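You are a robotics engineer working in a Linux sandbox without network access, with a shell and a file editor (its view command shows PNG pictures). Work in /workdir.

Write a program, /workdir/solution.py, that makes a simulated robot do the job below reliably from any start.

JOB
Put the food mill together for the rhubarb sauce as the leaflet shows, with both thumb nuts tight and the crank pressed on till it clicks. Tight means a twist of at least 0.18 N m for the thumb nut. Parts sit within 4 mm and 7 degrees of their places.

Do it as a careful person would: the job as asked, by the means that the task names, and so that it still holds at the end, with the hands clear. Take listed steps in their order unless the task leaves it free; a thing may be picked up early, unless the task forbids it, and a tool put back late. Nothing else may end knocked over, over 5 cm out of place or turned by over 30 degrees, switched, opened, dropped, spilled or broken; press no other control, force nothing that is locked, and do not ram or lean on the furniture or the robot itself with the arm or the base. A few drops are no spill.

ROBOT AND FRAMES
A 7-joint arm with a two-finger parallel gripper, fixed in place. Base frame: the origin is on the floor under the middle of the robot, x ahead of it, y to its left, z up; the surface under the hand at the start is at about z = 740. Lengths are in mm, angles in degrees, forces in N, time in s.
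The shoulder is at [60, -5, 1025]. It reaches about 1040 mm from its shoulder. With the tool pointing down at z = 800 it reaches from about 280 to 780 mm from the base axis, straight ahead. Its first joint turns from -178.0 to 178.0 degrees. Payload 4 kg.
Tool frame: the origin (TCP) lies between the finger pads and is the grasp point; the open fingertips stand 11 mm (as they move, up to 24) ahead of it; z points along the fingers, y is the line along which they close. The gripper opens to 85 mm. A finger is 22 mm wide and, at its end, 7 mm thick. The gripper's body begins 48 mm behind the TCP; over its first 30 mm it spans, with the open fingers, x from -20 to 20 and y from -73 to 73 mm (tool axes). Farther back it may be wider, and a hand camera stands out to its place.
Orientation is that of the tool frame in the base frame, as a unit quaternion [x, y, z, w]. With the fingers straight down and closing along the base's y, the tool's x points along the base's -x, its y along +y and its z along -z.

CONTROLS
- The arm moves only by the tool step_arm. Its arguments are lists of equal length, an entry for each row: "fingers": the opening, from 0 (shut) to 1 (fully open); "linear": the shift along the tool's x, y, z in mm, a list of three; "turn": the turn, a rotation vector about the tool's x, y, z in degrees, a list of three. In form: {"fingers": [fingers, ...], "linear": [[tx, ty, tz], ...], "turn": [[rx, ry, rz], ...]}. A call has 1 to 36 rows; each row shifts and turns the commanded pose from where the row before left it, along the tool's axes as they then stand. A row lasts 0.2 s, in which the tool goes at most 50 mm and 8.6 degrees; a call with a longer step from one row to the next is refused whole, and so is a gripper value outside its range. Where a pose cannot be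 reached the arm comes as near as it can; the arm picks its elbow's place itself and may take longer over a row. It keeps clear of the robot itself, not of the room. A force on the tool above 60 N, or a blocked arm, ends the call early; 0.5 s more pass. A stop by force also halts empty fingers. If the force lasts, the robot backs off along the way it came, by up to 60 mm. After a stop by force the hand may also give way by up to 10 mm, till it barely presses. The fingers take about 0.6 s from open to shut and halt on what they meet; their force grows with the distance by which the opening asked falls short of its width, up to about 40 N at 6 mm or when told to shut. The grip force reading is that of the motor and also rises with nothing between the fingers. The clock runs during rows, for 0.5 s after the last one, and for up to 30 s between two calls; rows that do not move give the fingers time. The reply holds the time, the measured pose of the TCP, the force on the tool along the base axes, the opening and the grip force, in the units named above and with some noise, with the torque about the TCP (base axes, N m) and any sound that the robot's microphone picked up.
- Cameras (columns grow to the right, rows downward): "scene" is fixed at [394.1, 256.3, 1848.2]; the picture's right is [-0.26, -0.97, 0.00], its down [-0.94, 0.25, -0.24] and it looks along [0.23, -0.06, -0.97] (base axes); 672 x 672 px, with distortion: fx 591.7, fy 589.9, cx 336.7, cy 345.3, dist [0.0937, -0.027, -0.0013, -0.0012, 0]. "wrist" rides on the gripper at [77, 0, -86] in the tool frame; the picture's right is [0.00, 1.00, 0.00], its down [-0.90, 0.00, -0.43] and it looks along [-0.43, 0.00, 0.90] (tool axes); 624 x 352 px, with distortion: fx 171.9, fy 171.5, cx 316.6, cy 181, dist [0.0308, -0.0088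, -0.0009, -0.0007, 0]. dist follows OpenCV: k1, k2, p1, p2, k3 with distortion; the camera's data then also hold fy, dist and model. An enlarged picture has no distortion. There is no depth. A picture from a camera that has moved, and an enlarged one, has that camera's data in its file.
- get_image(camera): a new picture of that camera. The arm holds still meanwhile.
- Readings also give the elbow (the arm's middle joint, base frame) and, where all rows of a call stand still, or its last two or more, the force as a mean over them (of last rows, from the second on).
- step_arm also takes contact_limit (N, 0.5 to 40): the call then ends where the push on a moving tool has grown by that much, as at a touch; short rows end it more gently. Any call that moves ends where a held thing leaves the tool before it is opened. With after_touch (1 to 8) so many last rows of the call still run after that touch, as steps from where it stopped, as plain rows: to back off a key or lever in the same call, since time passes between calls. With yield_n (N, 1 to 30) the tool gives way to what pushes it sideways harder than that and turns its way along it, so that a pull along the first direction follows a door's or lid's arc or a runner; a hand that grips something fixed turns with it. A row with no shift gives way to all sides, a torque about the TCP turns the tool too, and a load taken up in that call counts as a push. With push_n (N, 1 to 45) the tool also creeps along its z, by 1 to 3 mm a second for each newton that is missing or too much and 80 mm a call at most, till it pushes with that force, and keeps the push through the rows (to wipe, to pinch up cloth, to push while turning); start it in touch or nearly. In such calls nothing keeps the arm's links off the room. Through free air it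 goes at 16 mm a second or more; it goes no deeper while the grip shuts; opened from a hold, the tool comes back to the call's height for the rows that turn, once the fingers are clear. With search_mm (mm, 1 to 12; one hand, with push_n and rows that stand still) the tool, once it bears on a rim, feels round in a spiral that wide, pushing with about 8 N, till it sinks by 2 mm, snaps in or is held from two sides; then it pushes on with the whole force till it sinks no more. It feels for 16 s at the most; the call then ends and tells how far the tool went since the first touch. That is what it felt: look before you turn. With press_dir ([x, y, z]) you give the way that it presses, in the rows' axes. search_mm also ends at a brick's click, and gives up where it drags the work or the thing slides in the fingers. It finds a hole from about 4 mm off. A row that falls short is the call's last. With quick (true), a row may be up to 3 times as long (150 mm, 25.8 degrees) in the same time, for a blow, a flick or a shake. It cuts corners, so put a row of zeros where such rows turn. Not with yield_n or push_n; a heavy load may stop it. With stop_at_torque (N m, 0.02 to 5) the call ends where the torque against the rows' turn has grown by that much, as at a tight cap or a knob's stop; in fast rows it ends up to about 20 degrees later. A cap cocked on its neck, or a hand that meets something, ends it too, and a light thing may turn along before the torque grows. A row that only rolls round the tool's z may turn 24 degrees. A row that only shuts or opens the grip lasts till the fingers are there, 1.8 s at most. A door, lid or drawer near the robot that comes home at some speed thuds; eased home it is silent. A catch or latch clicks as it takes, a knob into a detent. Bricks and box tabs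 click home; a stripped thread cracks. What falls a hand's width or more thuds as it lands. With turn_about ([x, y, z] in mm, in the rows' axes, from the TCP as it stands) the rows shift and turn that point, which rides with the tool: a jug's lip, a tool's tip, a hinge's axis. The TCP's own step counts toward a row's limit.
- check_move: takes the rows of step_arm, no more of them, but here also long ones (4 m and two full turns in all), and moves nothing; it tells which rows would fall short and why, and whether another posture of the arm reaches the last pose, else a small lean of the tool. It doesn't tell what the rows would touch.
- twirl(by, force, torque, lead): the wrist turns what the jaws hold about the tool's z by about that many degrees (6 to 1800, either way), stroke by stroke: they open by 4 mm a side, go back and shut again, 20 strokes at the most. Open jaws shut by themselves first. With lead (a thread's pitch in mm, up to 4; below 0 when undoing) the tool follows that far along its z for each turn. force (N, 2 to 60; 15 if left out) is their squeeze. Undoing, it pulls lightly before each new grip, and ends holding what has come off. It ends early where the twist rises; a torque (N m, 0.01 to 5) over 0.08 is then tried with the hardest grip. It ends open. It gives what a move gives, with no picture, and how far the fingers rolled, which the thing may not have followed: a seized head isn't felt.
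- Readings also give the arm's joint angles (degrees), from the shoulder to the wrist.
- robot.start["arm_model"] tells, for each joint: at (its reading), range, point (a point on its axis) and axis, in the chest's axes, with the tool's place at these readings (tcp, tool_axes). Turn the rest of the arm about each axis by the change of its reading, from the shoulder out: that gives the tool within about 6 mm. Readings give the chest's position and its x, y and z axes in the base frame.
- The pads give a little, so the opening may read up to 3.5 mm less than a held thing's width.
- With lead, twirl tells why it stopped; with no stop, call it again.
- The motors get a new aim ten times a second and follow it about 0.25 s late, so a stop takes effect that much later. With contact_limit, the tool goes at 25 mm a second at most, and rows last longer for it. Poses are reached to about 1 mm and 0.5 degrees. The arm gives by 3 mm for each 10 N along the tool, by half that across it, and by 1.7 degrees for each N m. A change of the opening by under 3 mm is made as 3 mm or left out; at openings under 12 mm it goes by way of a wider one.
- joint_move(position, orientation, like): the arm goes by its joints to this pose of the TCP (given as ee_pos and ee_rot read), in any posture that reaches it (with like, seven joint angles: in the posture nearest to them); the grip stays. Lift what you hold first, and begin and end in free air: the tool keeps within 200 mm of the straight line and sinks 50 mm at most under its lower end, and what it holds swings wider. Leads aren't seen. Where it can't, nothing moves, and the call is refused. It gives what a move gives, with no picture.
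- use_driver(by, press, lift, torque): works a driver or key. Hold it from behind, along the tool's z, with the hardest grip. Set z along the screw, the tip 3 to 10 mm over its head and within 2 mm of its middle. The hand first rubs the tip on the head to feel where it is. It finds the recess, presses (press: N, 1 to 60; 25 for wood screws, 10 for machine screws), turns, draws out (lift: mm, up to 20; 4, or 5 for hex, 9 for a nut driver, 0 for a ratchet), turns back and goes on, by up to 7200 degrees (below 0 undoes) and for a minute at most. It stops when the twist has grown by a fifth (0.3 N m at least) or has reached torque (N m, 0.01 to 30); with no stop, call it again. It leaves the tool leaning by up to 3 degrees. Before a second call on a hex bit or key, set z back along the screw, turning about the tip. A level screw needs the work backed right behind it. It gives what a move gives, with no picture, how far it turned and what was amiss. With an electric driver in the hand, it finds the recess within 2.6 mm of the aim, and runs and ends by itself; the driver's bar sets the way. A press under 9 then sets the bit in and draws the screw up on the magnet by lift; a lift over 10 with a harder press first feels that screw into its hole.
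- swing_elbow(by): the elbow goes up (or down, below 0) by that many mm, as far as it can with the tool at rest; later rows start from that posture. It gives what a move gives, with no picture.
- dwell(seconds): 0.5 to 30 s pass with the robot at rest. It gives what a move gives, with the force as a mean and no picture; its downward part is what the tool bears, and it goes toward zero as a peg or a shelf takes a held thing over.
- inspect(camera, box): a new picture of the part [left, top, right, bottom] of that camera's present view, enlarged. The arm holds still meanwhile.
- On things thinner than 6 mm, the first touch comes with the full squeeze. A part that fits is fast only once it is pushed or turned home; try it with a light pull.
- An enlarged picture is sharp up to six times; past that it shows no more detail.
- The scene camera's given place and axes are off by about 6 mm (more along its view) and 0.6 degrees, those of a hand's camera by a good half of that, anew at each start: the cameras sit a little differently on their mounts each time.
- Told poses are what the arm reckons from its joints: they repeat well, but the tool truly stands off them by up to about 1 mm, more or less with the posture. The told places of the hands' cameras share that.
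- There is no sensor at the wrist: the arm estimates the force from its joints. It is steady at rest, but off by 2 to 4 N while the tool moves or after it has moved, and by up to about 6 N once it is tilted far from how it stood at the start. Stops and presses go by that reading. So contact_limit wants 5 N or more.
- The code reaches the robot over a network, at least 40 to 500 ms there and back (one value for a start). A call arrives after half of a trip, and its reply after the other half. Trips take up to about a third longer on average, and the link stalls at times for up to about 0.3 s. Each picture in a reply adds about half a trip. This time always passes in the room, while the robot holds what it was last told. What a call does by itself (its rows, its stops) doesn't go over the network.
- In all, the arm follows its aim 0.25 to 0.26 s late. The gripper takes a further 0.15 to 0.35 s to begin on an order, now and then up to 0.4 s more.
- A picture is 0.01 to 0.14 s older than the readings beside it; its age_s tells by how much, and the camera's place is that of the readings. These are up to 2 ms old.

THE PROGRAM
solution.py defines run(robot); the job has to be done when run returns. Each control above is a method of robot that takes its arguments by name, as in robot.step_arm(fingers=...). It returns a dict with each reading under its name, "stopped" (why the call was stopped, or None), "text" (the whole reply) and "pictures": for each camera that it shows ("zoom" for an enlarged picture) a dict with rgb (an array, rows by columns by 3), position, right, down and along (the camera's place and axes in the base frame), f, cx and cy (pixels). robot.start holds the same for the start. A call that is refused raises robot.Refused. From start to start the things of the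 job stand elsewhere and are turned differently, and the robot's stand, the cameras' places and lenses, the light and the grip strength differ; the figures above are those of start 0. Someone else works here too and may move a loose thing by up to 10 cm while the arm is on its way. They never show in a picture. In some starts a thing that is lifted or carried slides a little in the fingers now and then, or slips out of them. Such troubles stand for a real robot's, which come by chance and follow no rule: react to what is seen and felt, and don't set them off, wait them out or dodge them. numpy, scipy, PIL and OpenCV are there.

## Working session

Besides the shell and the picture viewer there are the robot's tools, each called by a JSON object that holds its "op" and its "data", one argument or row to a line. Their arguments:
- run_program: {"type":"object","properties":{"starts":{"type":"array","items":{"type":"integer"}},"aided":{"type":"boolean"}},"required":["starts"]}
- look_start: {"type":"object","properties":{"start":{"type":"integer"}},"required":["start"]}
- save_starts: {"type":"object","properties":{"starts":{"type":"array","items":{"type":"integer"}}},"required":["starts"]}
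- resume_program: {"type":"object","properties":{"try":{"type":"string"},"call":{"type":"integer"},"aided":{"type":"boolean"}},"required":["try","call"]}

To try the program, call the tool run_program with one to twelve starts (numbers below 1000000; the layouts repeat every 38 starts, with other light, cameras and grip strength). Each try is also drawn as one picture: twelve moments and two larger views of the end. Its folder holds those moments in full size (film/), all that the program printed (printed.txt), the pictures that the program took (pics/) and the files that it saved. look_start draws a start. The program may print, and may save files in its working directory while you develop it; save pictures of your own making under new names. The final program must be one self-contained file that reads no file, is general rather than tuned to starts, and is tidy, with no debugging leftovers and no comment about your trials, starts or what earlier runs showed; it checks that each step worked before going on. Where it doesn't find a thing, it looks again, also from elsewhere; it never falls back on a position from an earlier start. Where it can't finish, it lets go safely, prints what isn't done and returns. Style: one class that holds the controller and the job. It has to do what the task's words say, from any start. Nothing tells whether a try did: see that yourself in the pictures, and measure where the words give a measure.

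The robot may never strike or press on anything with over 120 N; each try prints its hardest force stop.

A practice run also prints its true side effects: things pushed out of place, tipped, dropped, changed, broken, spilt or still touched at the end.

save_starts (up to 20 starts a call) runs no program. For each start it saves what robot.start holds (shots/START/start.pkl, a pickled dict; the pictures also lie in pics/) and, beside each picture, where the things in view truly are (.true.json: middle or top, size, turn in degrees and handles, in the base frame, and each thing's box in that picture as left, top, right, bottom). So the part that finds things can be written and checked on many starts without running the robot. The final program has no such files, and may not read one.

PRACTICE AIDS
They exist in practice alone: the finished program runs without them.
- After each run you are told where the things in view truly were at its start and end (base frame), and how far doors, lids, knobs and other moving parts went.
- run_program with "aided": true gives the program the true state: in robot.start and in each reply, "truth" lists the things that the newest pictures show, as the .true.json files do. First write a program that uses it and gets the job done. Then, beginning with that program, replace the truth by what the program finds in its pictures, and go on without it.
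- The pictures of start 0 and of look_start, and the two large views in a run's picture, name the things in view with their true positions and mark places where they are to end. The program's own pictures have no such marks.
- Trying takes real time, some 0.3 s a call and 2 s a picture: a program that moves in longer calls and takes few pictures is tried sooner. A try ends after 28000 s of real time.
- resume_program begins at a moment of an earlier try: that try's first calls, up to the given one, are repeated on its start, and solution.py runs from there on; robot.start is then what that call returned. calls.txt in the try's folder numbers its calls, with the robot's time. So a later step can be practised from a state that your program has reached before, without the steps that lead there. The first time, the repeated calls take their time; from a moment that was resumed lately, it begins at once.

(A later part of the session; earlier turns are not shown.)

```bash
cd /workdir && wc -l src/*.py && cat src/g_mill.py
```

```text
  147 src/a_head.py
  109 src/b_shape.py
  145 src/c_parts.py
  246 src/d_vision.py
  134 src/e_grips.py
  132 src/f_find.py
  973 src/g_mill.py
 1886 total


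# ---------------------------------------------------------------- the controller and the job

class FoodMill:
    """Finds the parts, plans holds and paths, and assembles the mill.  A step that goes wrong raises
    RuntimeError; it is then begun anew from what the cameras show."""

    def __init__(self, robot):
        self.robot, self.reply = robot, robot.start
        self.aim, self.asked_opening = self.tool, 85.0
        self.lenses = robot.start["pictures"]
        self.wrist_mount = inv(self.tool) @ self.camera_pose(self.lenses["wrist"])
        self.corrections = {"wrist": np.eye(4), "scene": np.eye(4)}
        self.things, self.refuted, self.shunned = [], [], []
        self.held, self.in_hand = None, None
        self.wall, self.clicked = -320.0, False

    # ------------------------------------------------------------ what stands where

    def fitted(self, kind):
        return [t for t in self.things if t.kind is kind and t.fitted]

    def loose(self, kind):
        """The things of this kind that lie about; one that lies on the mill is in the way and comes first."""
        things = [t for t in self.things if t.kind is kind and not t.fitted and t is not self.held]
        return sorted(things, key=on_table)

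    def doubtful(self):
        """The tall loose parts that were only faintly seen."""
        return [t for t in self.loose(LEG) + self.loose(PADDLE) if not t.sure]

    def fixtures(self):
        """Points of the holders, pegs and rests on the boards."""
        clouds = [apply(t.T, t.kind.shape.cloud) for t in self.loose(PARTS_BOARD) + self.loose(PAN_BOARD)]
        points = np.concatenate(clouds + [np.zeros((0, 3))])
        return points[points[:, 2] > BOARD + 2]

    def forget(self, *things):
        self.things = [t for t in self.things if all(t is not other for other in things)]

    def refute(self, thing):
        self.forget(thing)
        self.refuted.append(thing)

    @property
    def mill(self):
        """The part by which the whole mill is best seen."""
        return (self.fitted(BRIDGE) or self.fitted(PAN) or self.fitted(STAND))[0]

    def move_mill(self, D):
        for thing in self.things:
            if thing.fitted:
                thing.T = D @ thing.T

    def places(self, step):
        """The poses that the step's part may take; in a far mill the bridge must point somewhat at the robot."""
        base = self.fitted(step.base)[0].T
        if step.base is not STAND:
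            base = pose(base[:3, 3], rotvec(self.fitted(PAN)[0].T))
        poses, span = [base @ pose(step.at, yaw * Z) for yaw in step.yaws], (base[:3, 3] - SHOULDER) * [1, 1, 0]
        return [T for T in poses if step.kind is not PAN or norm(span) < 665 or abs(T[:3, 0] @ unit(span)) > 0.3]

    # ------------------------------------------------------------ moving

    @property
    def tool(self):
        return pose(self.reply["ee_pos"], Rotation.from_quat(self.reply["ee_rot"]).as_rotvec(degrees=True))

    @property
    def opening(self):
        return float(np.clip(self.reply["width"], 0, 85))

    def note(self, reply, aim):
        """Takes in the reply to a move that was to end at aim; tells why it stopped early, if it did."""
        self.reply = reply
        self.clicked |= any(sound in str(reply.get("heard")) for sound in ("snap", "click"))
        self.aim = self.tool if reply["stopped"] or aim is None else aim
        return reply["stopped"]

    def follow(self, poses, **options):
        """One row for each pose.  The arm takes shifts in tenths of a millimetre, so each row makes up for
        the rounding of the one before."""
        pivot = pose(options.get("turn_about", (0, 0, 0)))
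        for first in range(0, len(poses), 36):
            T, shifts, turns = self.aim @ pivot, [], []
            for goal in poses[first:first + 36]:
                D = inv(T) @ goal @ pivot
                shifts.append(D[:3, 3].round(1).tolist())
                turns.append(rotvec(D).round(2).tolist())
                T = T @ pose(shifts[-1], turns[-1])
            fingers = [self.asked_opening / 85] * len(shifts)
            reply = self.robot.step_arm(fingers=fingers, linear=shifts, turn=turns, **options)
            if stopped := self.note(reply, T @ inv(pivot)):
                return stopped
        return None

    def glide(self, goal, speed=100.0, **options):
        """Goes straight to the goal at speed mm a second."""
        D = inv(self.aim) @ goal
        n = int(max(norm(D[:3, 3]) / (0.2 * speed), norm(rotvec(D)) / 8)) + 1
        return self.follow([between(self.aim, goal, (i + 1) / n) for i in range(n)], **options)

    def set_fingers(self, opening):
        self.asked_opening = float(opening)
        self.follow([self.aim] * 2)

    def obstacles(self, without=None):
        """Points all over the things; a doubtful one is given a wide berth."""
        clouds = [apply(t.T, t.kind.shape.cloud) for t in self.things if t is not without and t is not self.held]
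        clouds += [WIDE_BERTH + apply(t.T, t.kind.middle) * [1, 1, 0] for t in self.doubtful()]
        points = np.concatenate(clouds + [np.zeros((1, 3))])
        return Record(points=np.asfortranarray(points, np.float32), tree=cKDTree(points))

    def load(self):
        """Points of the held part; if it was not seen where it should be, in every way that it may have swung."""
        if not self.held:
            return None
        return np.concatenate([apply(PADS @ spin(swing, Y) @ inv(PADS) @ self.in_hand, self.held.kind.shape.cloud[::3])
                               for swing in ([0] if self.held.sure else range(-90, 91, 30))])

    def clearance(self, T, opening, obstacles, load=None):
        """The least gap, up to 35, between the room and the hand at T with the points load in it."""
        gripper = hand(round(opening))
        corners = np.r_[apply(T, np.r_[gripper.cloud, CAMERA_BOX.cloud]), [wrist_of(T) - 70 * Y]]
        A = inv(T).astype(np.float32)
        x, y, z = points = A[:3, :3] @ obstacles.points.T + A[:3, 3:]
        near = points[:, (np.abs(x - 20) < 115) & (np.abs(y) < 110) & (np.abs(z + 130) < 190)].T
        gap = min(35, *corners.min(0)[1:] - [self.wall, TABLE], box_gap(np.r_[gripper.boxes, CAMERA_BOX.boxes], near))
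        if load is not None:
            points = apply(T, load)
            gap = min(gap, points[:, 2].min() - TABLE, *obstacles.tree.query(points, distance_upper_bound=35)[0])
        return gap

    def raised(self, T, level):
        """T lifted to the level, away from a near wall, and drawn in toward the shoulder as far as that takes."""
        lift = max(level - T[2, 3], 0)
        room = min(T[1, 3] - 30, wrist_of(T)[1]) - self.wall
        T = shifted(T, [0, np.clip(110 - room, 0, max(lift - 24, 0) / 2), lift])
        for _ in range(40):
            span = wrist_of(T) - SHOULDER
            if posture(T) is not None or norm(span[:2]) < 300:
                break
            T = shifted(T, -8 * unit(span * [1, 1, 0]))
        return T

    def route(self, goal):
        """Poses that lead to the goal through free air when the joints go evenly from one to the next."""
        obstacles, load = self.obstacles(), self.load()
        ends = [(T[:3, 3], self.clearance(T, self.opening, obstacles, load)) for T in (self.tool, goal)]

        def free(A, qa, B, qb):
            offset = A[:3, 3] - tool_at(qa)[:3, 3]
            for s in spread(max(np.abs(qb - qa).max() * 3, norm(B[:3, 3] - A[:3, 3])), 14):
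                T = shifted(tool_at(qa + s * (qb - qa)), (1 - s) * offset)
                need = min(margin, *[gap - 3 + margin / 200 * norm(T[:3, 3] - at) for at, gap in ends])
                if self.clearance(T, self.opening, obstacles, load) < need:
                    return False
            return True

        def ladder(T, q):
            rungs = [self.raised(T, level) for level in range(840, 1200, 50) if level > T[2, 3] + 15]
            rungs.append(self.raised(pose([520, 60, 1100], rotvec(T)), 1110))
            return [(T, q)] + [(P, up) for P in rungs if (up := posture(P)) is not None and free(T, q, P, up)]

        start, end = (self.tool, np.array(self.reply["joint angles"])), (goal, posture(goal))
        if end[1] is None:
            raise RuntimeError("the hand cannot reach there")
        for margin in (25 if self.held else 33, 15, 8):
            if free(*start, *end):
                return [goal]
            pairs = itertools.product(ladder(*start), ladder(*end))
            for a, b in sorted(pairs, key=lambda pair: sum((T[2, 3] - TABLE) ** 2 for T, _ in pair)):
                if free(*a, *b):
                    return [T for T, _ in (a, b) if T is not start[0] and T is not goal] + [goal]
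        raise RuntimeError("no free way for the hand")

    def swing(self, T, q):
        """Goes by the joints to the pose T in the posture q, in halves where the way bends much or is refused.
        A part is carried slowly, row by row."""
        now = np.array(self.reply["joint angles"])
        A, half, B = (tool_at(now + s * (q - now)) for s in (0, 0.5, 1))
        if norm((half - (A + B) / 2)[:3, 3]) > 40 or self.held and np.abs(q - now).max() > 90:
            self.swing(half, (now + q) / 2)
            return self.swing(T, q)
        rows = int(max(norm((B - A)[:3, 3]) / 16, np.abs(q - now).sum() / 8))
        if self.held and rows > 1:
            errors = inv(A) @ self.aim, inv(B) @ T
            poses = [tool_at(now + s * (q - now)) @ between(*errors, s) for s in np.linspace(0, 1, rows + 2)[1:]]
            if stopped := self.follow(poses):
                raise RuntimeError(stopped)
        try:
            stopped = self.note(self.robot.joint_move(
                position=T[:3, 3].tolist(), orientation=Rotation.from_matrix(T[:3, :3]).as_quat().tolist(),
                like=q.tolist()), T)
        except self.robot.Refused:
            stopped = self.glide(T, contact_limit=15)
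        left = np.abs(q - self.reply["joint angles"]).max()
        if stopped or norm(T[:3, 3] - self.tool[:3, 3]) > 10 or left > max(40, 0.8 * np.abs(q - now).max()):
            raise RuntimeError(stopped or "the arm did not get there")

    def travel(self, goal):
        for T in self.route(goal):
            self.swing(T, posture(T))
        self.note(self.robot.dwell(seconds=0.5), self.aim)

    def rise(self):
        """Takes the hand straight up till it and its load are in free air."""
        obstacles, load = self.obstacles(), self.load()
        poses = []
        for lift in range(8, 130, 8):
            poses.append(self.raised(self.aim, self.aim[2, 3] + lift) if lift > 16 else shifted(self.aim, lift * Z))
            if lift > 30 and self.clearance(poses[-1], self.opening, obstacles, load) > 16:
                break
        if stopped := self.follow(poses):
            raise RuntimeError(stopped)

    def park(self):
        """Takes the arm out of the scene camera's way: to the left, unless that camera looks from there."""
        high = self.raised(self.tool, 1000)
        if self.tool[2, 3] < 980 and posture(high) is not None:
            self.travel(high)
        x, y = self.eye("scene")[:2, 3]
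        side, radius = (-45, 220) if x < 80 and y > 300 else (90, 340)
        self.travel(pose(SHOULDER + radius * heading(side) + 35 * Z, side * Z) @ spin(180, X))

    # ------------------------------------------------------------ looking

    @staticmethod
    def camera_pose(picture):
        return frame(picture["position"], picture["down"], picture["along"])

    def eye(self, camera, tool=None):
        told = (self.camera_pose(self.lenses[camera]) if camera == "scene"
                else (self.tool if tool is None else tool) @ self.wrist_mount)
        return told @ self.corrections[camera]

    def enlarge(self, camera, low, high):
        picture = self.robot.inspect(camera=camera, box=[int(v) for v in (*low, *high)])["pictures"]["zoom"]
        return Record(rgb=picture["rgb"], T=self.camera_pose(picture) @ self.corrections[camera], f=picture["f"],
                      centre=np.array([picture["cx"], picture["cy"]]), camera=camera, fields={},
                      doubt=0.25 if camera == "wrist" else 1.5, others=[(hand(round(self.opening)), self.tool)])

    def zoom(self, camera, points, margin):
        """An enlarged view of the points with a margin round them."""
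        lens = self.lenses[camera]
        local = apply(inv(self.eye(camera)), np.reshape(points, (-1, 3)))
        flat = np.clip(local / np.maximum(local[:, 2:], 20), -2, 2) * [1, 1, 0] + Z
        matrix = np.array([[lens["f"], 0, lens["cx"]], [0, lens.get("fy", lens["f"]), lens["cy"]], Z])
        pixels = cv2.projectPoints(flat, 0 * Z, 0 * Z, matrix, np.array(lens.get("dist", [0] * 5), float))[0][:, 0]
        pad, size = margin * lens["f"] / max(local[:, 2].mean(), 20), lens["rgb"].shape[1::-1]
        low, high = np.clip(pixels.min(0) - pad, 0, size), np.clip(pixels.max(0) + pad, 0, size)
        if (high - low).min() < 8:
            raise RuntimeError(f"the {camera} camera cannot see there")
        return self.enlarge(camera, low, high)

    def tiles(self, camera):
        """Enlarged views that together cover what the camera sees of the work area."""
        lens = self.lenses[camera]
        size = np.array(lens["rgb"].shape[1::-1])
        whole = Record(T=self.eye(camera), f=lens["f"], centre=np.array([lens["cx"], lens["cy"]]))
        for cell in itertools.product(range(4), repeat=2):
            low, high = (np.clip(np.add(cell, k) * size / 4 + 4 * k - 2, 0, size) for k in (0, 1))
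            ground = on_level(whole, list(itertools.product(*zip(low, high))), BOARD)
            if (ground.max(0) > WORK_AREA[0] - 1).all() and (ground.min(0) < WORK_AREA[1] + 1).all():
                yield self.enlarge(camera, low, high)

    def find(self, kind, count, tiles, plan):
        """The likeliest things of this kind in the pictures, leaving out those that a close look has refuted."""
        found = [thing for thing in candidates(kind, tiles, plan, count, self.loose(PAN_BOARD))
                 if all(t.kind is not kind or mismatch(kind, t.T, thing.T)[0] > 15 for t in self.refuted)]
        return sorted(found, key=lambda thing: -thing.merit)[:count]

    def find_setting(self, tiles, plan):
        """Finds the leaflet, the two boards, the wall beside them, and the stand."""
        for leaflet in self.find(LEAFLET, 1, tiles, plan):
            self.forget(*self.loose(LEAFLET))
            self.things.append(leaflet)
            strike_out(plan, apply(leaflet.T, LEAFLET.shape.cloud), 14)
        pairs = [(a, b) for a, b in itertools.permutations(self.find(PARTS_BOARD, 3, tiles, plan), 2)
                 if (b.T - a.T)[1, 3] > 400]
        if pairs:
            boards = max(pairs, key=lambda pair: sum(t.merit for t in pair))
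< truncated lines 293-674 >
...t).points
        clutter = cKDTree(points[points[:, 2] > BOARD + 2, :2])
        grid = [[x, y, 8] for x in range(-100, 101, 25) for y in range(-80, 81, 20)]
        spots = np.reshape([apply(t.T, grid) for t in self.loose(PARTS_BOARD) + self.loose(PAN_BOARD)], (-1, 3))
        room = clutter.query(spots[:, :2])[0]
        cost = (np.abs(np.linalg.norm((spots - SHOULDER)[:, :2], axis=1) - 540) / 4 - np.minimum(room, 110)
                + np.linalg.norm(spots - part.T[:3, 3], axis=1) / 6)
        chosen = []
        for i in np.argsort(cost):
            if room[i] > part.kind.radius + 15 and all(norm(spots[i] - other) > 90 for other in chosen):
                chosen.append(spots[i])
        return chosen[:3]

    def rests(self, part):
        """Lists of poses in which the part can be left on a board: upright, on its side with its top to the robot,
        or tilted as it is."""
        kind, spots = part.kind, self.free_spots(part)
        if not spots:
            raise RuntimeError(f"no room to set the {kind.name} down")
        upright = [(spot, spin(yaw)) for spot in spots for yaw in range(0, 360, 20)]
        lying = [[(spot, spin(bearing(spot - SHOULDER) + yaw) @ side)
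                  for spot in spots for yaw in (-15, -45, 15, -75) for side in sides] for sides in side_turns(kind)]
        as_it_is = [(spot, turn @ pose(turn=rotvec(part.T))) for spot, turn in upright if tilt_of(part.T) > 20]
        return [[resting(kind, *pair) for pair in pairs] for pairs in (upright, *lying, as_it_is) if pairs]

    def set_down(self):
        """Leaves the held part on a board; by feel alone if it cannot be seen how it sits in the fingers."""
        part = self.held
        for goals in self.rests(part):
            index = self.best_goal(goals, part.grip.G, part.grip.width, 40, self.obstacles())[1]
            if index is not None:
                hovers = [shifted(goals[index], height * Z) @ G for G in (inv(self.in_hand), part.grip.G)
                          for height in (min(25 + part.kind.radius, 70), 40)]
                self.travel(min(hovers, key=lambda T: posture(T) is None))
                for height, speed in ((5, 25), (-0.6, 6)) if self.see_hold() else ((0, 10),):
                    if self.glide(shifted(goals[index], height * Z) @ inv(self.in_hand), speed, contact_limit=7):
                        break
                return self.let_go()
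        raise RuntimeError(f"no way to set the {part.kind.name} down")

    def pick(self, step):
        """Gets the step's part into a hold that suits its place.  Where there is no such hold, or where
        a nut lies askew or cannot be had by its flats, the part is first set down anew."""
        kind = step.kind
        for handling in range(5):
            part = self.locate(kind)
            grip = self.plan_hold(part, fitting_grips(kind), self.places(step), step.clear + 20, twists_of(kind))
            if not grip or kind is NUT and tilt_of(part.T) > ASKEW and handling < 2:
                rests = self.rests(part)[:1] if grip else self.rests(part)
                grips = (self.plan_hold(part, righting_grips(kind), goals, 40) for goals in rests)
                if righting := next(filter(None, grips), None):
                    self.take(part, righting)
                    self.set_down()
                    continue
            if not grip:
                break
            self.take(part, grip)
            if kind is not NUT or self.opening < ACROSS_FLATS or handling > 1:
                return
            self.set_down()
        raise RuntimeError(f"no way to take hold of the {kind.name}")

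    # ------------------------------------------------------------ the job

    def feel_in(self, seat, entry):
        """Lowers the hand to the seat, trying a little aside where the held part meets a rim;
        tells whether the part went in."""
        def gap():
            return (self.tool - seat)[2, 3]

        enough = np.clip(entry / 2, 2.5, 5)
        self.glide(shifted(seat, -2 * Z), 6, contact_limit=7)
        for aside in [0 * X] + [r * heading(a) for r in (1.2, 2.4) for a in (0, 180, 60, 240, 120, 300)]:
            if not enough < gap() < entry + 5 or not self.holding():
                break
            self.follow([shifted(seat, (gap() + 1.5) * Z), shifted(seat, (gap() + 2) * Z + aside)])
            self.glide(shifted(seat, aside - 2 * Z), 6, contact_limit=8)
        return gap() <= enough and self.holding()

    def catch_stud(self, seat):
        """Lowers the held nut slowly in small loops, so that it finds the stud before its push can tip the pan;
        tells whether it has the stud's tip in its hole."""
        for height in np.arange(4.5, -0.1, -0.5):
            self.follow([shifted(seat, 0.9 * heading(2 * a) - 0.6 * heading(a) + (height - a / 720) * Z)
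                         for a in range(20, 361, 20)])
            stalled = (self.tool - self.aim)[2, 3] > 1.5
            if (stalled or height < 1.2) and self.stud_astray():
                return False
            if stalled:
                break
        return height < 3

    def insert(self, step):
        """Brings the held part over its place and lowers it in; a nut goes as far as the tip of its stud."""
        kind, grip, hover = step.kind, self.held.grip, step.clear + 18
        index = self.best_goal(self.places(step), grip.G, grip.width, hover, self.obstacles(), twists_of(kind))[1]
        if index is None:
            self.set_down()
            raise RuntimeError(f"this hold on the {kind.name} no longer suits its place")

        def over(height):
            return self.places(step)[index] @ pose(height * Z) @ inv(self.in_hand)

        self.travel(over(hover))
        if not self.check_mill():
            self.locate_mill()
            self.travel(over(hover))
        if not self.see_hold():
            self.set_down()
            raise RuntimeError(f"the {kind.name} slid in the fingers on its way")
        self.glide(over(hover - 6), 25)
        self.clicked = False
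        blocked = self.glide(over(step.entry + 4), 20, contact_limit=8)
        if blocked or not (self.catch_stud(over(0)) if kind is NUT else self.feel_in(over(0), step.entry)):
            self.shunned.append(over(0))
            raise RuntimeError(f"the {kind.name} did not go in")
        self.held.T, self.held.fitted = self.places(step)[index], True

    def twist(self, axis, angle):
        """Turns the hand clockwise about the upright through the point axis, following the thread;
        gives the angle that it came to."""
        start, turns = self.aim, np.linspace(0, angle, int(abs(angle) / 8.4) + 2)[1:]
        self.follow([pose(axis - THREAD_PITCH * a / 360 * Z, -a * Z) @ pose(-axis) @ start for a in turns],
                    turn_about=apply(inv(start), axis).round(1).tolist())
        return -rotvec(self.aim @ inv(start))[2]

    def start_thread(self, nut):
        """Gives the held nut its first twist, and leaves it on the stud."""
        axis = (self.aim @ self.in_hand)[:3, 3]
        nut.turned = self.twist(axis, max(twists_of(NUT)))
        self.release()
        self.twist(axis, -nut.turned)
        self.rise()

    def stroke(self, nut, start, angle):
        """One turn of a nut and back.  Gives the twist that it took: the fall in torque as the fingers open."""
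        def torque():
            lever = np.cross(axis - self.reply["ee_pos"], self.reply["contact_force"]) / 1000
            return self.reply["ft_torque"][2] - lever[2]

        axis = nut.T[:3, 3]
        if norm((self.tool - start)[:2, 3]) > 0.9 or (np.abs(self.aim - start) > [0.01, 0.01, 0.01, 0.3]).any():
            self.swing(start, posture(start))
        self.set_fingers(21 if angle > SHORT_STROKE else 0)
        if self.opening < 22.6 and self.reply["gripper_force"] < 5 or self.opening < 18:
            raise RuntimeError("the thumb nut is not between the fingers")
        angle = self.twist(axis, angle)
        nut.turned += angle
        loaded = torque()
        self.set_fingers(37)
        taken = loaded - torque()
        self.twist(axis, -angle)
        return taken

    def plan_strokes(self, nut):
        """The pose from which the hand turns the nut, and how far it can turn from there."""
        obstacles, goals = self.obstacles(nut), [nut.T @ spin(yaw) for yaw in range(0, 360, 15)]
        for sweep in (120, 90, 60):
            plans = [(*self.best_goal(goals, g.G, 25, 30, obstacles, range(0, sweep + 1, 30)), g)
                     for g in stem_grips(10 * Z, 25, (5, 2), 40, [0])]
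            _, index, grip = min(plans, key=lambda plan: plan[0] + plan[2].cost)
            if index is not None:
                return goals[index] @ grip.G, sweep
        raise RuntimeError("no way to turn the thumb nut")

    def tighten(self, nut, level):
        """Runs the nut down to the level in long strokes, then goes on in short ones till it takes the full twist;
        their length varies, as the twist shows only where the pads bear on the nut's corners.  The reading is
        coarse, so two more strokes follow, and further ones if they leave the legs leaning."""
        nut.T = pose([*nut.T[:2, 3], level])
        start, sweep = self.plan_strokes(nut)
        self.set_fingers(37)
        self.travel(shifted(start, 30 * Z))
        self.reach_for(NUT, start)
        taken, hard = 0, 0
        for count in range(THREAD_TURNS * 360 // sweep + 30):
            left = THREAD_TURNS * 360 - nut.turned
            angle = np.clip(0 if taken > SEATED else left, SHORT_STROKE - 10 * count % 27, sweep)
            taken = self.stroke(nut, start, angle)
            hard += taken > SEATED and left < sweep
            if taken > TIGHT - 0.01 * np.clip(hard - 3, 0, 6) and angle <= SHORT_STROKE:
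                break
        else:
            raise RuntimeError("the thumb nut does not come tight")
        for extra in range(5):
            self.stroke(nut, start, SHORT_STROKE - 5)
            if extra and self.check_mill():
                break
        self.rise()

    def press(self, crank):
        """Presses on the middle of the crank's hub with the shut fingers, harder and harder, till it clicks."""
        obstacles, grips = self.obstacles(), stem_grips(18 * Z, 0, [0], 20, range(0, 360, 30))
        poses = [crank.T @ g.G @ pose(9 * np.sign(g.pitch) * X) for g in grips]
        costs = [self.ease(shifted(T, 4 * Z), 0, 26 * Z, obstacles) for T in poses]
        if min(costs) == np.inf:
            raise RuntimeError("no way to press on the crank")
        T = poses[np.argmin(costs)]
        self.set_fingers(0)
        self.travel(shifted(T, 30 * Z))
        self.glide(shifted(T, 3 * Z), 25, contact_limit=8)
        while not self.clicked and self.reply["contact_force"][2] < 48 and self.tool[2, 3] > T[2, 3] - 12:
            if self.glide(shifted(self.aim, (T - self.tool)[:3, 3] * [0.7, 0.7, 0] - 2 * Z), 15):
                break
        self.rise()
        if not self.clicked:
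            raise RuntimeError("the crank did not click")

    def confirm(self, part):
        """Looks whether the part sits in its place; before it counts as amiss, the mill is measured anew."""
        kind, sunk = part.kind, THREAD_PITCH * min(part.turned / 360, THREAD_TURNS)
        for anew in (False, True):
            if anew:
                self.locate_mill()
            place = min(self.places(part.step), key=lambda T: norm(rotvec(inv(T) @ part.T)))
            part.T = place = shifted(place, -sunk * Z)
            self.look_at(part, anew=anew)
            if (T := self.measure(part)) is None and (T := self.measure(part, search=True)) is None:
                part.fitted = False
                continue
            distance, angle = mismatch(kind, T, place)
            if kind is NUT:
                distance = norm((T - place)[:2, 3]) - 2
            part.fitted = distance < 3.8 and angle < (6.5 if kind.radius > 20 else 20)
            part.T = place if part.fitted and kind is BRIDGE else T
            if part.fitted:
                return
        if T is None:
            self.forget(part)
        raise RuntimeError(f"the {kind.name} does not sit in its place")

    def screw_down(self, nut):
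        level = self.places(nut.step)[0][2, 3] - THREAD_PITCH * THREAD_TURNS - 0.5
        self.tighten(nut, level)
        self.confirm(nut)
        if nut.T[2, 3] > level + 2:
            nut.turned = 360 * (THREAD_TURNS - (nut.T[2, 3] - level - 1) / THREAD_PITCH)
            raise RuntimeError("the thumb nut is not down on the bridge")

    def do_step(self, step):
        kind = step.kind
        if self.held and self.held.tries > (kind is not NUT):
            self.set_down()
        if not self.held and not self.loose(PARTS_BOARD):
            self.survey()
        self.locate_mill()
        part = next((t for t in self.fitted(kind) if t.step is step), None)
        if not part:
            if not self.held:
                self.pick(step)
            part = self.held
            part.step, part.tries, part.turned = step, part.tries + 1, 0
            self.insert(step)
            if kind is NUT:
                self.start_thread(part)
            else:
                self.let_go()
        if kind is CRANK and self.clicked:
            return
        self.confirm(part)
        if kind is NUT:
            self.screw_down(part)
        if kind is CRANK:
            self.press(part)

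    def recover(self):
        """Frees the hand after something went wrong, and looks where things are if a part was lost."""
        if self.held and self.held.fitted:
            self.release()
        lost = self.held and not self.holding()
        if lost:
            self.forget(self.held)
            self.held = None
        if not self.held and self.asked_opening < self.opening - 1:
            self.set_fingers(min(self.opening + 12, 85))
        self.rise()
        if lost:
            self.survey()

    def persist(self, action, *arguments):
        """Tries the action a few times; tells whether it came off."""
        for attempt in range(9):
            try:
                if attempt:
                    self.recover()
                action(*arguments)
                return True
            except (RuntimeError, self.robot.Refused) as trouble:
                print(f"Setback: {trouble}")
        return False

    def withdraw(self):
        if self.held:
            self.set_down()
        self.park()

    def assemble(self):
        to_do = list(STEPS)
        if all(self.persist(action) for action in (self.calibrate_cameras, self.survey, self.locate_mill)):
            while to_do and self.persist(self.do_step, to_do[0]):
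                to_do.pop(0)
        if to_do:
            self.persist(self.recover)
        self.persist(self.withdraw)
        print("Not done: " + ", ".join(s.kind.name for s in to_do) if to_do else "The food mill is put together.")


def run(robot):
    FoodMill(robot).assemble()
```

```bash
cd /workdir && sed -n 290,680p src/g_mill.py
```

```text
        for seen in self.find(STAND, 1, tiles, plan):
            if not self.fitted(STAND):
                seen.fitted = True
                self.things.append(seen)
            old = self.fitted(STAND)[0].T
            new = pose([*seen.T[:2, 3], old[2, 3]], rotvec(old)) @ spin(wrap(rotvec(inv(old) @ seen.T)[2], 120))
            if seen.sure and max(mismatch(STAND, new, old)) > 4:
                self.move_mill(new @ inv(old))

    def survey(self, camera="scene", only=None):
        """Looks over the table for all the things that are not yet in the mill, or for one kind only."""
        if camera == "scene":
            self.park()
        tiles = list(self.tiles(camera))
        plan = plan_view(tiles)
        if only is None:
            self.find_setting(tiles, plan)
        ground = on_level(plan, np.argwhere(plan.open[::5, ::5])[:, ::-1] * 5, BOARD)
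        covered = hidden(hand(round(self.opening)), *(apply(inv(self.tool), p) for p in (ground, plan.T[:3, 3])))
        for parts_board in self.loose(PARTS_BOARD):
            covered |= (np.abs(ground - parts_board.T[:3, 3] - TABLE_MIDDLE) > TABLE_REACH).any(1)
        strike_out(plan, ground[covered], 4)
        for thing in self.things:
            if thing.fitted or thing.kind is LEAFLET or only and thing.kind is not only and thing.kind.radius < 150:
                strike_out(plan, apply(thing.T, thing.kind.shape.cloud), 14 if thing.kind is LEAFLET else 5)
        for kind, count in INVENTORY:
            old = self.loose(kind)
            count += len(old) - sum(t.kind is kind for t in self.things)
            if kind is NUT:
                strike_out(plan, self.fixtures(), 3)
            if count and (only or kind) is kind:
                found = self.find(kind, count, tiles, plan)
                found += [t for t in old if all(mismatch(kind, t.T, new.T)[0] > 35 for new in found)]
                self.forget(*old)
                for thing in found[:count]:
                    self.things.append(thing)
                    strike_out(plan, apply(thing.T, kind.shape.cloud), 4)

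    def sightings(self, kind):
        """The likeliest loose part of this kind, again and again: as it is known, as the scene camera shows it,
        then as the hand's camera shows it from all over the table."""
        yield from self.loose(kind)[:1]
        for _ in range(2):
            self.survey()
            if not self.loose(kind):
                break
            yield self.loose(kind)[0]
        for x, y in ((430, -100), (600, -100), (600, 330), (430, 420)):
            self.travel(pose([x, y, 1060], -12 * Y) @ spin(180, X))
            self.survey("wrist", kind)
            yield from self.loose(kind)[:1]
        self.refuted = []
        raise RuntimeError(f"the {kind.name} is nowhere to be seen")

    def screens(self, part, eye, tool):
        """The things that may stand between the eye and the part, with their poses."""
        middle, out = apply(part.T, part.kind.middle), []
        for thing in self.things:
            T = tool @ self.in_hand if thing is self.held else thing.T
            aside = norm(np.cross(apply(T, thing.kind.middle) - middle, unit(eye - middle)))
            if thing is not part and thing.kind.radius < 150 and aside < thing.kind.radius + part.kind.radius:
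                out.append((thing.kind.shape, T))
        return out

    def view_of(self, part, camera="wrist", margin=12):
        least = (45 if camera == "scene" else 30) - part.kind.radius
        view = self.zoom(camera, apply(part.T, part.kind.shape.cloud[::5]), max(margin, least))
        view.others += self.screens(part, view.T[:3, 3], self.tool)
        return view

    def outlook(self, part):
        """A pose of the hand that shows much of the part, from another side than its views so far."""
        kind, obstacles, load = part.kind, self.obstacles(), self.load()
        middle = apply(part.T, kind.middle)
        base = pose(middle, bearing(middle - SHOULDER) * Z)
        ahead, options = 85 + 0.9 * kind.radius + (2 * self.held.kind.radius if self.held else 0), []
        for lean, roll, aside in itertools.product((0, 15, 30, 45), range(-135, 136, 45), (-0.4, 0, 0.4)):
            back = pose([-95 if self.held else -45, aside * ahead, -ahead])
            T = base @ spin(-lean, Y) @ spin(roll) @ spin(180, X) @ back
            q = posture(T)
            if q is not None:
                sight = self.eye("wrist", T)[:3, 3] - middle
                apart = min([angle_between(sight, v.T[:3, 3] - middle) for v in part.views], default=35)
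                options.append((0.5 * lean + np.abs(q - self.reply["joint angles"]).max() / 8 + 3 * max(32 - apart, 0)
                                + abs(angle_between(sight, Z) - 20), T))
        best = (np.inf, None)
        for cost, T in sorted(options, key=lambda option: option[0]):
            if cost < best[0] and self.clearance(T, self.opening, obstacles, load) > 20:
                eye = self.eye("wrist", T)[:3, 3]
                seen = len(contours(kind.shape, part.T, eye, self.screens(part, eye, T))[0])
                cost += 100 * (1 - seen / len(contours(kind.shape, part.T, eye)[0]))
                best = min(best, (cost, T), key=lambda option: option[0])
        if best[1] is None:
            raise RuntimeError(f"no place from which to look at the {kind.name}")
        return best[1]

    def look_at(self, *parts, anew=False):
        """Takes two views of each of the parts, which stand close together, with the hand's camera;
        with anew, from other sides than the last time."""
        for part in parts:
            part.views = part.views if anew else []
        for _ in range(2):
            self.travel(self.outlook(parts[0]))
            for part in parts:
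                part.views.append(self.view_of(part))
        for part in parts:
            part.views = part.views[-2:]

    def measure(self, part, search=False, level=False):
        """The part's pose in its views, or None if it is not there.  With search, every way in which it
        may lie is tried; with level, it is known to stand upright at its old height."""
        kind, middle = part.kind, apply(part.T, part.kind.middle)
        slack = (10, 10, 1 if kind is STAND else 0.02, 0.02, 0.02, 10) if level else (10,) * 6

        def best_of(guesses):
            return best_fit(fit(kind, levelled(T, part.T[2, 3]) if level else T, part.views, slack, reaches)
                            for T in guesses for reaches in ((6, 5, 4, 3, 2, 1.2, 0.8), (2, 1.5, 1, 0.8)))

        T, share = best_of([part.T])
        stages = (rest_turns, 0.75 if kind.radius > 20 else 1), (all_turns, 0 if part.fitted else kind.proof)
        for turns, enough in stages:
            if search and share < enough:
                T, share = best_of([T] + [guess for view in part.views
                                          for guess, _ in recognise(kind, view, middle, turns(kind), 14)])
        upright = with_axis(T @ pose(kind.middle), Z) @ pose(-kind.middle)
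        if tilt_of(T) < (7 if kind.radius < 20 else 1.5):
            T = upright
        elif kind is NUT and tilt_of(T) < 25:
            upright, support = fit(kind, upright, part.views, (10, 10, 10, 0.02, 0.02, 10))
            T = upright if support > share - 0.05 else T
        return T if share > kind.proof and apply(T, kind.shape.cloud)[:, 2].min() > TABLE - 6 else None

    def verify(self, part):
        """Measures a loose part from close by; tells whether it is there, and forgets it if it is not."""
        self.look_at(part)
        T = self.measure(part, search=True)
        if T is None:
            self.refute(part)
            return False
        self.forget(part)
        part.T, part.sure = T, True
        self.things.append(part)
        return True

    def locate(self, kind):
        """A loose part of this kind, measured from close by, as are the doubtful things round it."""
        part = next(filter(self.verify, self.sightings(kind)))
        for other in self.doubtful():
            if norm((other.T - part.T)[:2, 3]) < kind.radius + 130:
                self.verify(other)
        return part

    def locate_mill(self):
        """Measures where the mill stands, and the paddle in it, which has some play."""
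        for _ in range(3):
            if self.fitted(STAND):
                mill = self.mill
                self.look_at(mill, *self.fitted(PADDLE))
                T = self.measure(mill, search=True, level=True)
                if T is not None:
                    turn = wrap(rotvec(inv(mill.T) @ T)[2], mill.kind.period)
                    self.move_mill(with_axis(pose(T[:3, 3], rotvec(mill.T)), Z) @ spin(turn) @ inv(mill.T))
                    for paddle in self.fitted(PADDLE):
                        if (T := self.measure(paddle, level=True)) is not None:
                            paddle.T = T
                    return
            self.survey()
        raise RuntimeError("the mill is not to be seen on its stand")

    def calibrate_cameras(self):
        """Works out how the cameras sit on their mounts, with the sieve's holes as the target."""
        self.survey()
        disc = next(self.sightings(DISC))
        view, obstacles = self.view_of(disc, "scene"), self.obstacles()
        views = [(view, sight_disc(view, apply(disc.T, DISC.middle), 10)[0])]
        for roll, lean, at in ((135, 0, (20, 0, 200)), (70, 30, (40, 0, 130)), (45, 0, (20, 30, 100)),
                               (-45, 0, (20, 0, 90)), (-70, 30, (40, 0, 130)), (-135, 0, (20, -50, 160))):
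            middle = apply(disc.T, DISC.middle)
            poses = [pose(middle, bearing(middle - SHOULDER) * Z) @ spin(-lean - more, Y) @ spin(roll) @ spin(180, X)
                     @ pose(-back * Z - at) for back in (0, 40) for more in (0, -10, 10, 20, 30)]
            poses = [T for T in poses if posture(T) is not None and self.clearance(T, self.opening, obstacles) > 30]
            if poses:
                self.travel(poses[0])
                leeway = 70 if len(views) == 1 else 25
                view = self.view_of(disc, margin=leeway)
                T, share = sight_disc(view, middle, leeway)
                if len(views) == 1:
                    if share < 0.6:
                        self.refute(disc)
                        raise RuntimeError("the sieve disc is not where it seems to be")
                    offset = (T - disc.T)[:3, 3] * [1, 1, 0]
                    for thing in self.things:
                        thing.T = shifted(thing.T, offset)
                    obstacles = self.obstacles()
                views.append((view, T))
        corrections = calibrate(views, disc.T)
        if corrections is None:
            raise RuntimeError("the views of the sieve disc do not agree")
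        self.park()
        self.corrections, self.things = corrections, []

    def check_mill(self):
        """Looks from where the hand is whether the mill still stands where it stood, and follows the bridge,
        which creeps a little on the legs after a nut was tightened."""
        mill, view = self.mill, self.view_of(self.mill)
        view.doubt = 0.01
        T, share = best_fit(fit(mill.kind, mill.T, [view], (5, 5, 1, 0.001, 0.001, 3), reaches)
                            for reaches in ((5, 3, 2, 1.2, 0.8), (1.5, 1, 0.8)))
        T = levelled(T, mill.T[2, 3])
        unmoved = share > 0.4 and max(mismatch(mill.kind, T, mill.T)) < 2.5
        if unmoved and share > 0.55 and mill.kind is BRIDGE:
            self.move_mill(T @ inv(mill.T))
        return unmoved

    def stud_astray(self):
        """Whether the pan has given way on its legs, as it does when the held nut comes down beside its stud."""
        pan, nut = self.fitted(PAN)[0], self.tool @ self.in_hand
        view = self.view_of(pan)
        view.doubt = 0.01
        T, share = best_fit(fit(PAN, shifted(pan.T, aside), [view], (5, 5, 1, 0.001, 0.001, 3), (5, 3, 2, 1.2, 0.8))
                            for aside in [0 * X, *8 * heading(np.arange(0, 360, 60))])
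        return share < 0.4 or all(norm(stud[:2] - nut[:2, 3]) > 3.5 for stud in apply(T, STUDS))

    def holding(self):
        return self.opening > max(self.held.grip.width - 7, 1.0)

    def see_hold(self):
        """Makes sure that the part is in the fingers, and measures how it sits there; tells whether it could.
        Of a nut that has slid, one view does not show which way it went."""
        part, kind = self.held, self.held.kind
        if not self.holding():
            raise RuntimeError(f"the {kind.name} is not in the fingers")
        part.T = self.tool @ self.in_hand
        view, pads, small = self.view_of(part), self.tool @ PADS, kind.radius < 20
        view.doubt, reaches = 0.01, (3, 2, 1.2, 0.8, 0.5)
        if kind is BOWL or kind is PAN:
            slack = (0.1, 1, 2, 4, 6, 3)
        else:
            slack = (0.03, 0.05, 2, 0.2, 0.3 if small else 6, 1)
        starts = [shifted(pads @ spin(swing, Y) @ inv(pads) @ part.T, -slide * Z)
                  for slide in range(0, 9 if small else 17, 4) for swing in ([0] if small else [0, -8, 8])]
        fits = [fit(kind, T, [view], slack, reaches, part.T, pads) for T in starts]
        T, share = favouring_first(fits, 0.02)
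        if kind is PAN:
            fits = [fit(kind, T @ spin(yaw), [view], (1, *slack[1:]), reaches, axes=pads) for yaw in (-7, -3.5, 3.5, 7)]
            T, share = favouring_first([(T, share), *fits], 0.11)
        part.sure = share > 0.45 and (kind is not NUT or abs((inv(self.tool) @ T @ part.grip.G)[2, 3]) < 2.5)
        if part.sure:
            part.T, self.in_hand = T, inv(self.tool) @ T
        return part.sure

    # ------------------------------------------------------------ taking and setting down

    def ease(self, T, opening, retreat, obstacles, gap=0.8, roll=0):
        """The cost of working with the hand at T, rolling on by roll and leaving by retreat; inf where it cannot.
        A hand that is to roll needs a well bent wrist."""
        poses = [shifted(T, s * retreat) for s in (0, 0.25, 0.5, 1)]
        postures = [posture(P) for P in poses]
        if any(q is None for q in postures) or np.ptp(postures, axis=0).max() > 40 or postures[0][6] - roll < -165:
            return np.inf
        room = np.inf
        for P in poses:
            if (room := min(room, self.clearance(P, opening, obstacles))) < gap:
                return np.inf
        stretch = max(norm(wrist_of(P) - SHOULDER) for P in poses)
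        failures = sum(norm((T - P)[:3, 3]) < 20 and norm(rotvec(inv(P) @ T)) < 28 for P in self.shunned)
        return (lean_cost(T) + max(stretch - 705, 0) + 4 * max(3 - room, 0) + max(abs(postures[0][6]) - 110, 0) / 5
                + max((45 if roll else 30) - postures[0][5], 0) + 60 * failures)

    def best_goal(self, goals, G, width, rise, obstacles, twists=(0,)):
        """The (cost, index) of the goal at which a part in the hold G is most easily set down and twisted;
        the further from the first goal, the dearer."""
        best = (np.inf, None)
        for i, goal in enumerate(goals):
            detour = norm((goal - goals[0])[:3, 3]) // 100 * 10
            cost = detour + lean_cost(goal @ G)
            for twist in twists:
                if cost < best[0] - 1:
                    cost = max(cost, detour + self.ease(goal @ spin(-twist) @ G, width + 12, rise * Z, obstacles,
                                                        roll=1.3 * max(twists) - 1.25 * twist))
            if cost < best[0] - 1:
                best = (cost, i)
        return best

    def plan_hold(self, part, grips, goals, rise, twists=(0,)):
        """The easiest grip that takes the part from where it lies to one of the goals, or None."""
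        kind, obstacles, placings = part.kind, self.obstacles(part), {}
        options = [(g.cost + lean_cost(T @ g.G) + lean_cost(goals[0] @ g.G), T, g)
                   for T in like_poses(kind, part.T) for g in grips]
        best, ground = (np.inf, None, None), min(apply(part.T, kind.shape.cloud)[:, 2].min(), BOARD + 1)
        for least, T, g in sorted(options, key=lambda option: option[0]):
            T, gripper = T @ g.G, hand(round(g.width + 6))
            if least >= best[0] - 1:
                break
            if (tilt_of(T) < 95 or apply(T, gripper.cloud)[:, 2].min() < ground - 1
                    or box_gap(gripper.boxes, apply(inv(g.G), kind.shape.cloud)) < 1.2):
                continue
            cost = g.cost + self.ease(T, g.width + 13, -45 * T[:3, 2], obstacles, 1.2)
            if cost < best[0]:
                G = g.G if kind.period else spin(-bearing(g.G[:3, 1])) @ g.G
                key = tuple(G.round(1).ravel())
                if key not in placings:
                    placings[key] = self.best_goal(goals, G, g.width, rise, obstacles, twists)[0]
                if cost + placings[key] < best[0]:
                    best = (cost + placings[key], T @ inv(G), Record(**vars(g) | {"G": G}))
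        if best[2]:
            part.T = best[1]
        return best[2]

    def reach_for(self, kind, T):
        """Brings the open fingers round a part; a pose at which they meet something is shunned from then on."""
        if self.glide(T, 25, contact_limit=9):
            self.shunned.append(T)
            self.glide(self.aim @ pose(-12 * Z), 25)
            raise RuntimeError(f"the hand met something on its way to the {kind.name}")

    def close_on(self, part, grip):
        """Shuts the fingers on the part; gives its pose in them.  A nut that is caught by its corners would roll,
        so it is taken again where, by the openings felt so far, its flats must be."""
        yaws, felt, obstacles = [0], {}, self.obstacles(part)
        if part.kind is NUT and tilt_of(part.T) <= ASKEW:
            yaws += [yaw for yaw in sorted(range(-33, 34, 2), key=abs)
                     if self.ease(part.T @ spin(yaw) @ grip.G, grip.width + 13, 30 * Z, obstacles) < np.inf]
        for _ in yaws[:5]:
            if felt:
                self.set_fingers(grip.width + 13)
            yaw = min(yaws, key=lambda flats: sum((nut_width(a - flats) - width) ** 2 for a, width in felt.items()))
            yaws.remove(yaw)
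            self.reach_for(part.kind, part.T @ spin(yaw) @ grip.G)
            in_hand = inv(self.tool) @ part.T @ spin(yaw)
            self.set_fingers(0)
            felt[yaw] = self.opening
            if self.opening < ACROSS_FLATS:
                break
        return shifted(in_hand, -(in_hand @ grip.G)[1, 3] * Y)

    def take(self, part, grip):
        """Grips and lifts the part, after a last look at it."""
        kind = part.kind
        self.set_fingers(grip.width + 13)
        self.travel(part.T @ grip.G @ pose(-45 * Z))
        view = self.view_of(part)
        view.doubt = 0.01
        T, share = fit(kind, part.T, [view], (1, 1, 0.03, 0.01, 0.01, 0.01), (2, 1.2, 0.8))
        if share < kind.proof - 0.1:
            raise RuntimeError(f"the {kind.name} is no longer where it was")
        part.T, part.grip, part.tries = T, grip, 0
        self.in_hand, self.held = self.close_on(part, grip), part
        low, lay_safe = self.aim, on_table(part)
        self.rise()
        if not self.see_hold():
            if lay_safe:
                self.glide(low, 10, contact_limit=7)
                self.let_go()
            else:
                self.set_down()
            raise RuntimeError(f"the {kind.name} slid in the fingers as it was lifted")

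    def release(self):
        part = self.held
        if not part.fitted:
            part.T = self.tool @ self.in_hand
        self.set_fingers(part.grip.width + 12)
        self.held = None

    def let_go(self):
        kind = self.held.kind
        self.release()
        if kind is BOWL or kind is PAN:
            self.glide(self.aim @ pose(-45 * Z), 60)
        else:
            self.rise()

    def free_spots(self, part):
        """Points on the boards that are well away from edges and other things, and near the part if may be."""
        points = self.obstacles(part).points
        clutter = cKDTree(points[points[:, 2] > BOARD + 2, :2])
        grid = [[x, y, 8] for x in range(-100, 101, 25) for y in range(-80, 81, 20)]
        spots = np.reshape([apply(t.T, grid) for t in self.loose(PARTS_BOARD) + self.loose(PAN_BOARD)], (-1, 3))
        room = clutter.query(spots[:, :2])[0]
        cost = (np.abs(np.linalg.norm((spots - SHOULDER)[:, :2], axis=1) - 540) / 4 - np.minimum(room, 110)
                + np.linalg.norm(spots - part.T[:3, 3], axis=1) / 6)
        chosen = []
        for i in np.argsort(cost):
            if room[i] > part.kind.radius + 15 and all(norm(spots[i] - other) > 90 for other in chosen):
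                chosen.append(spots[i])
        return chosen[:3]

    def rests(self, part):
        """Lists of poses in which the part can be left on a board: upright, on its side with its top to the robot,
        or tilted as it is."""
```

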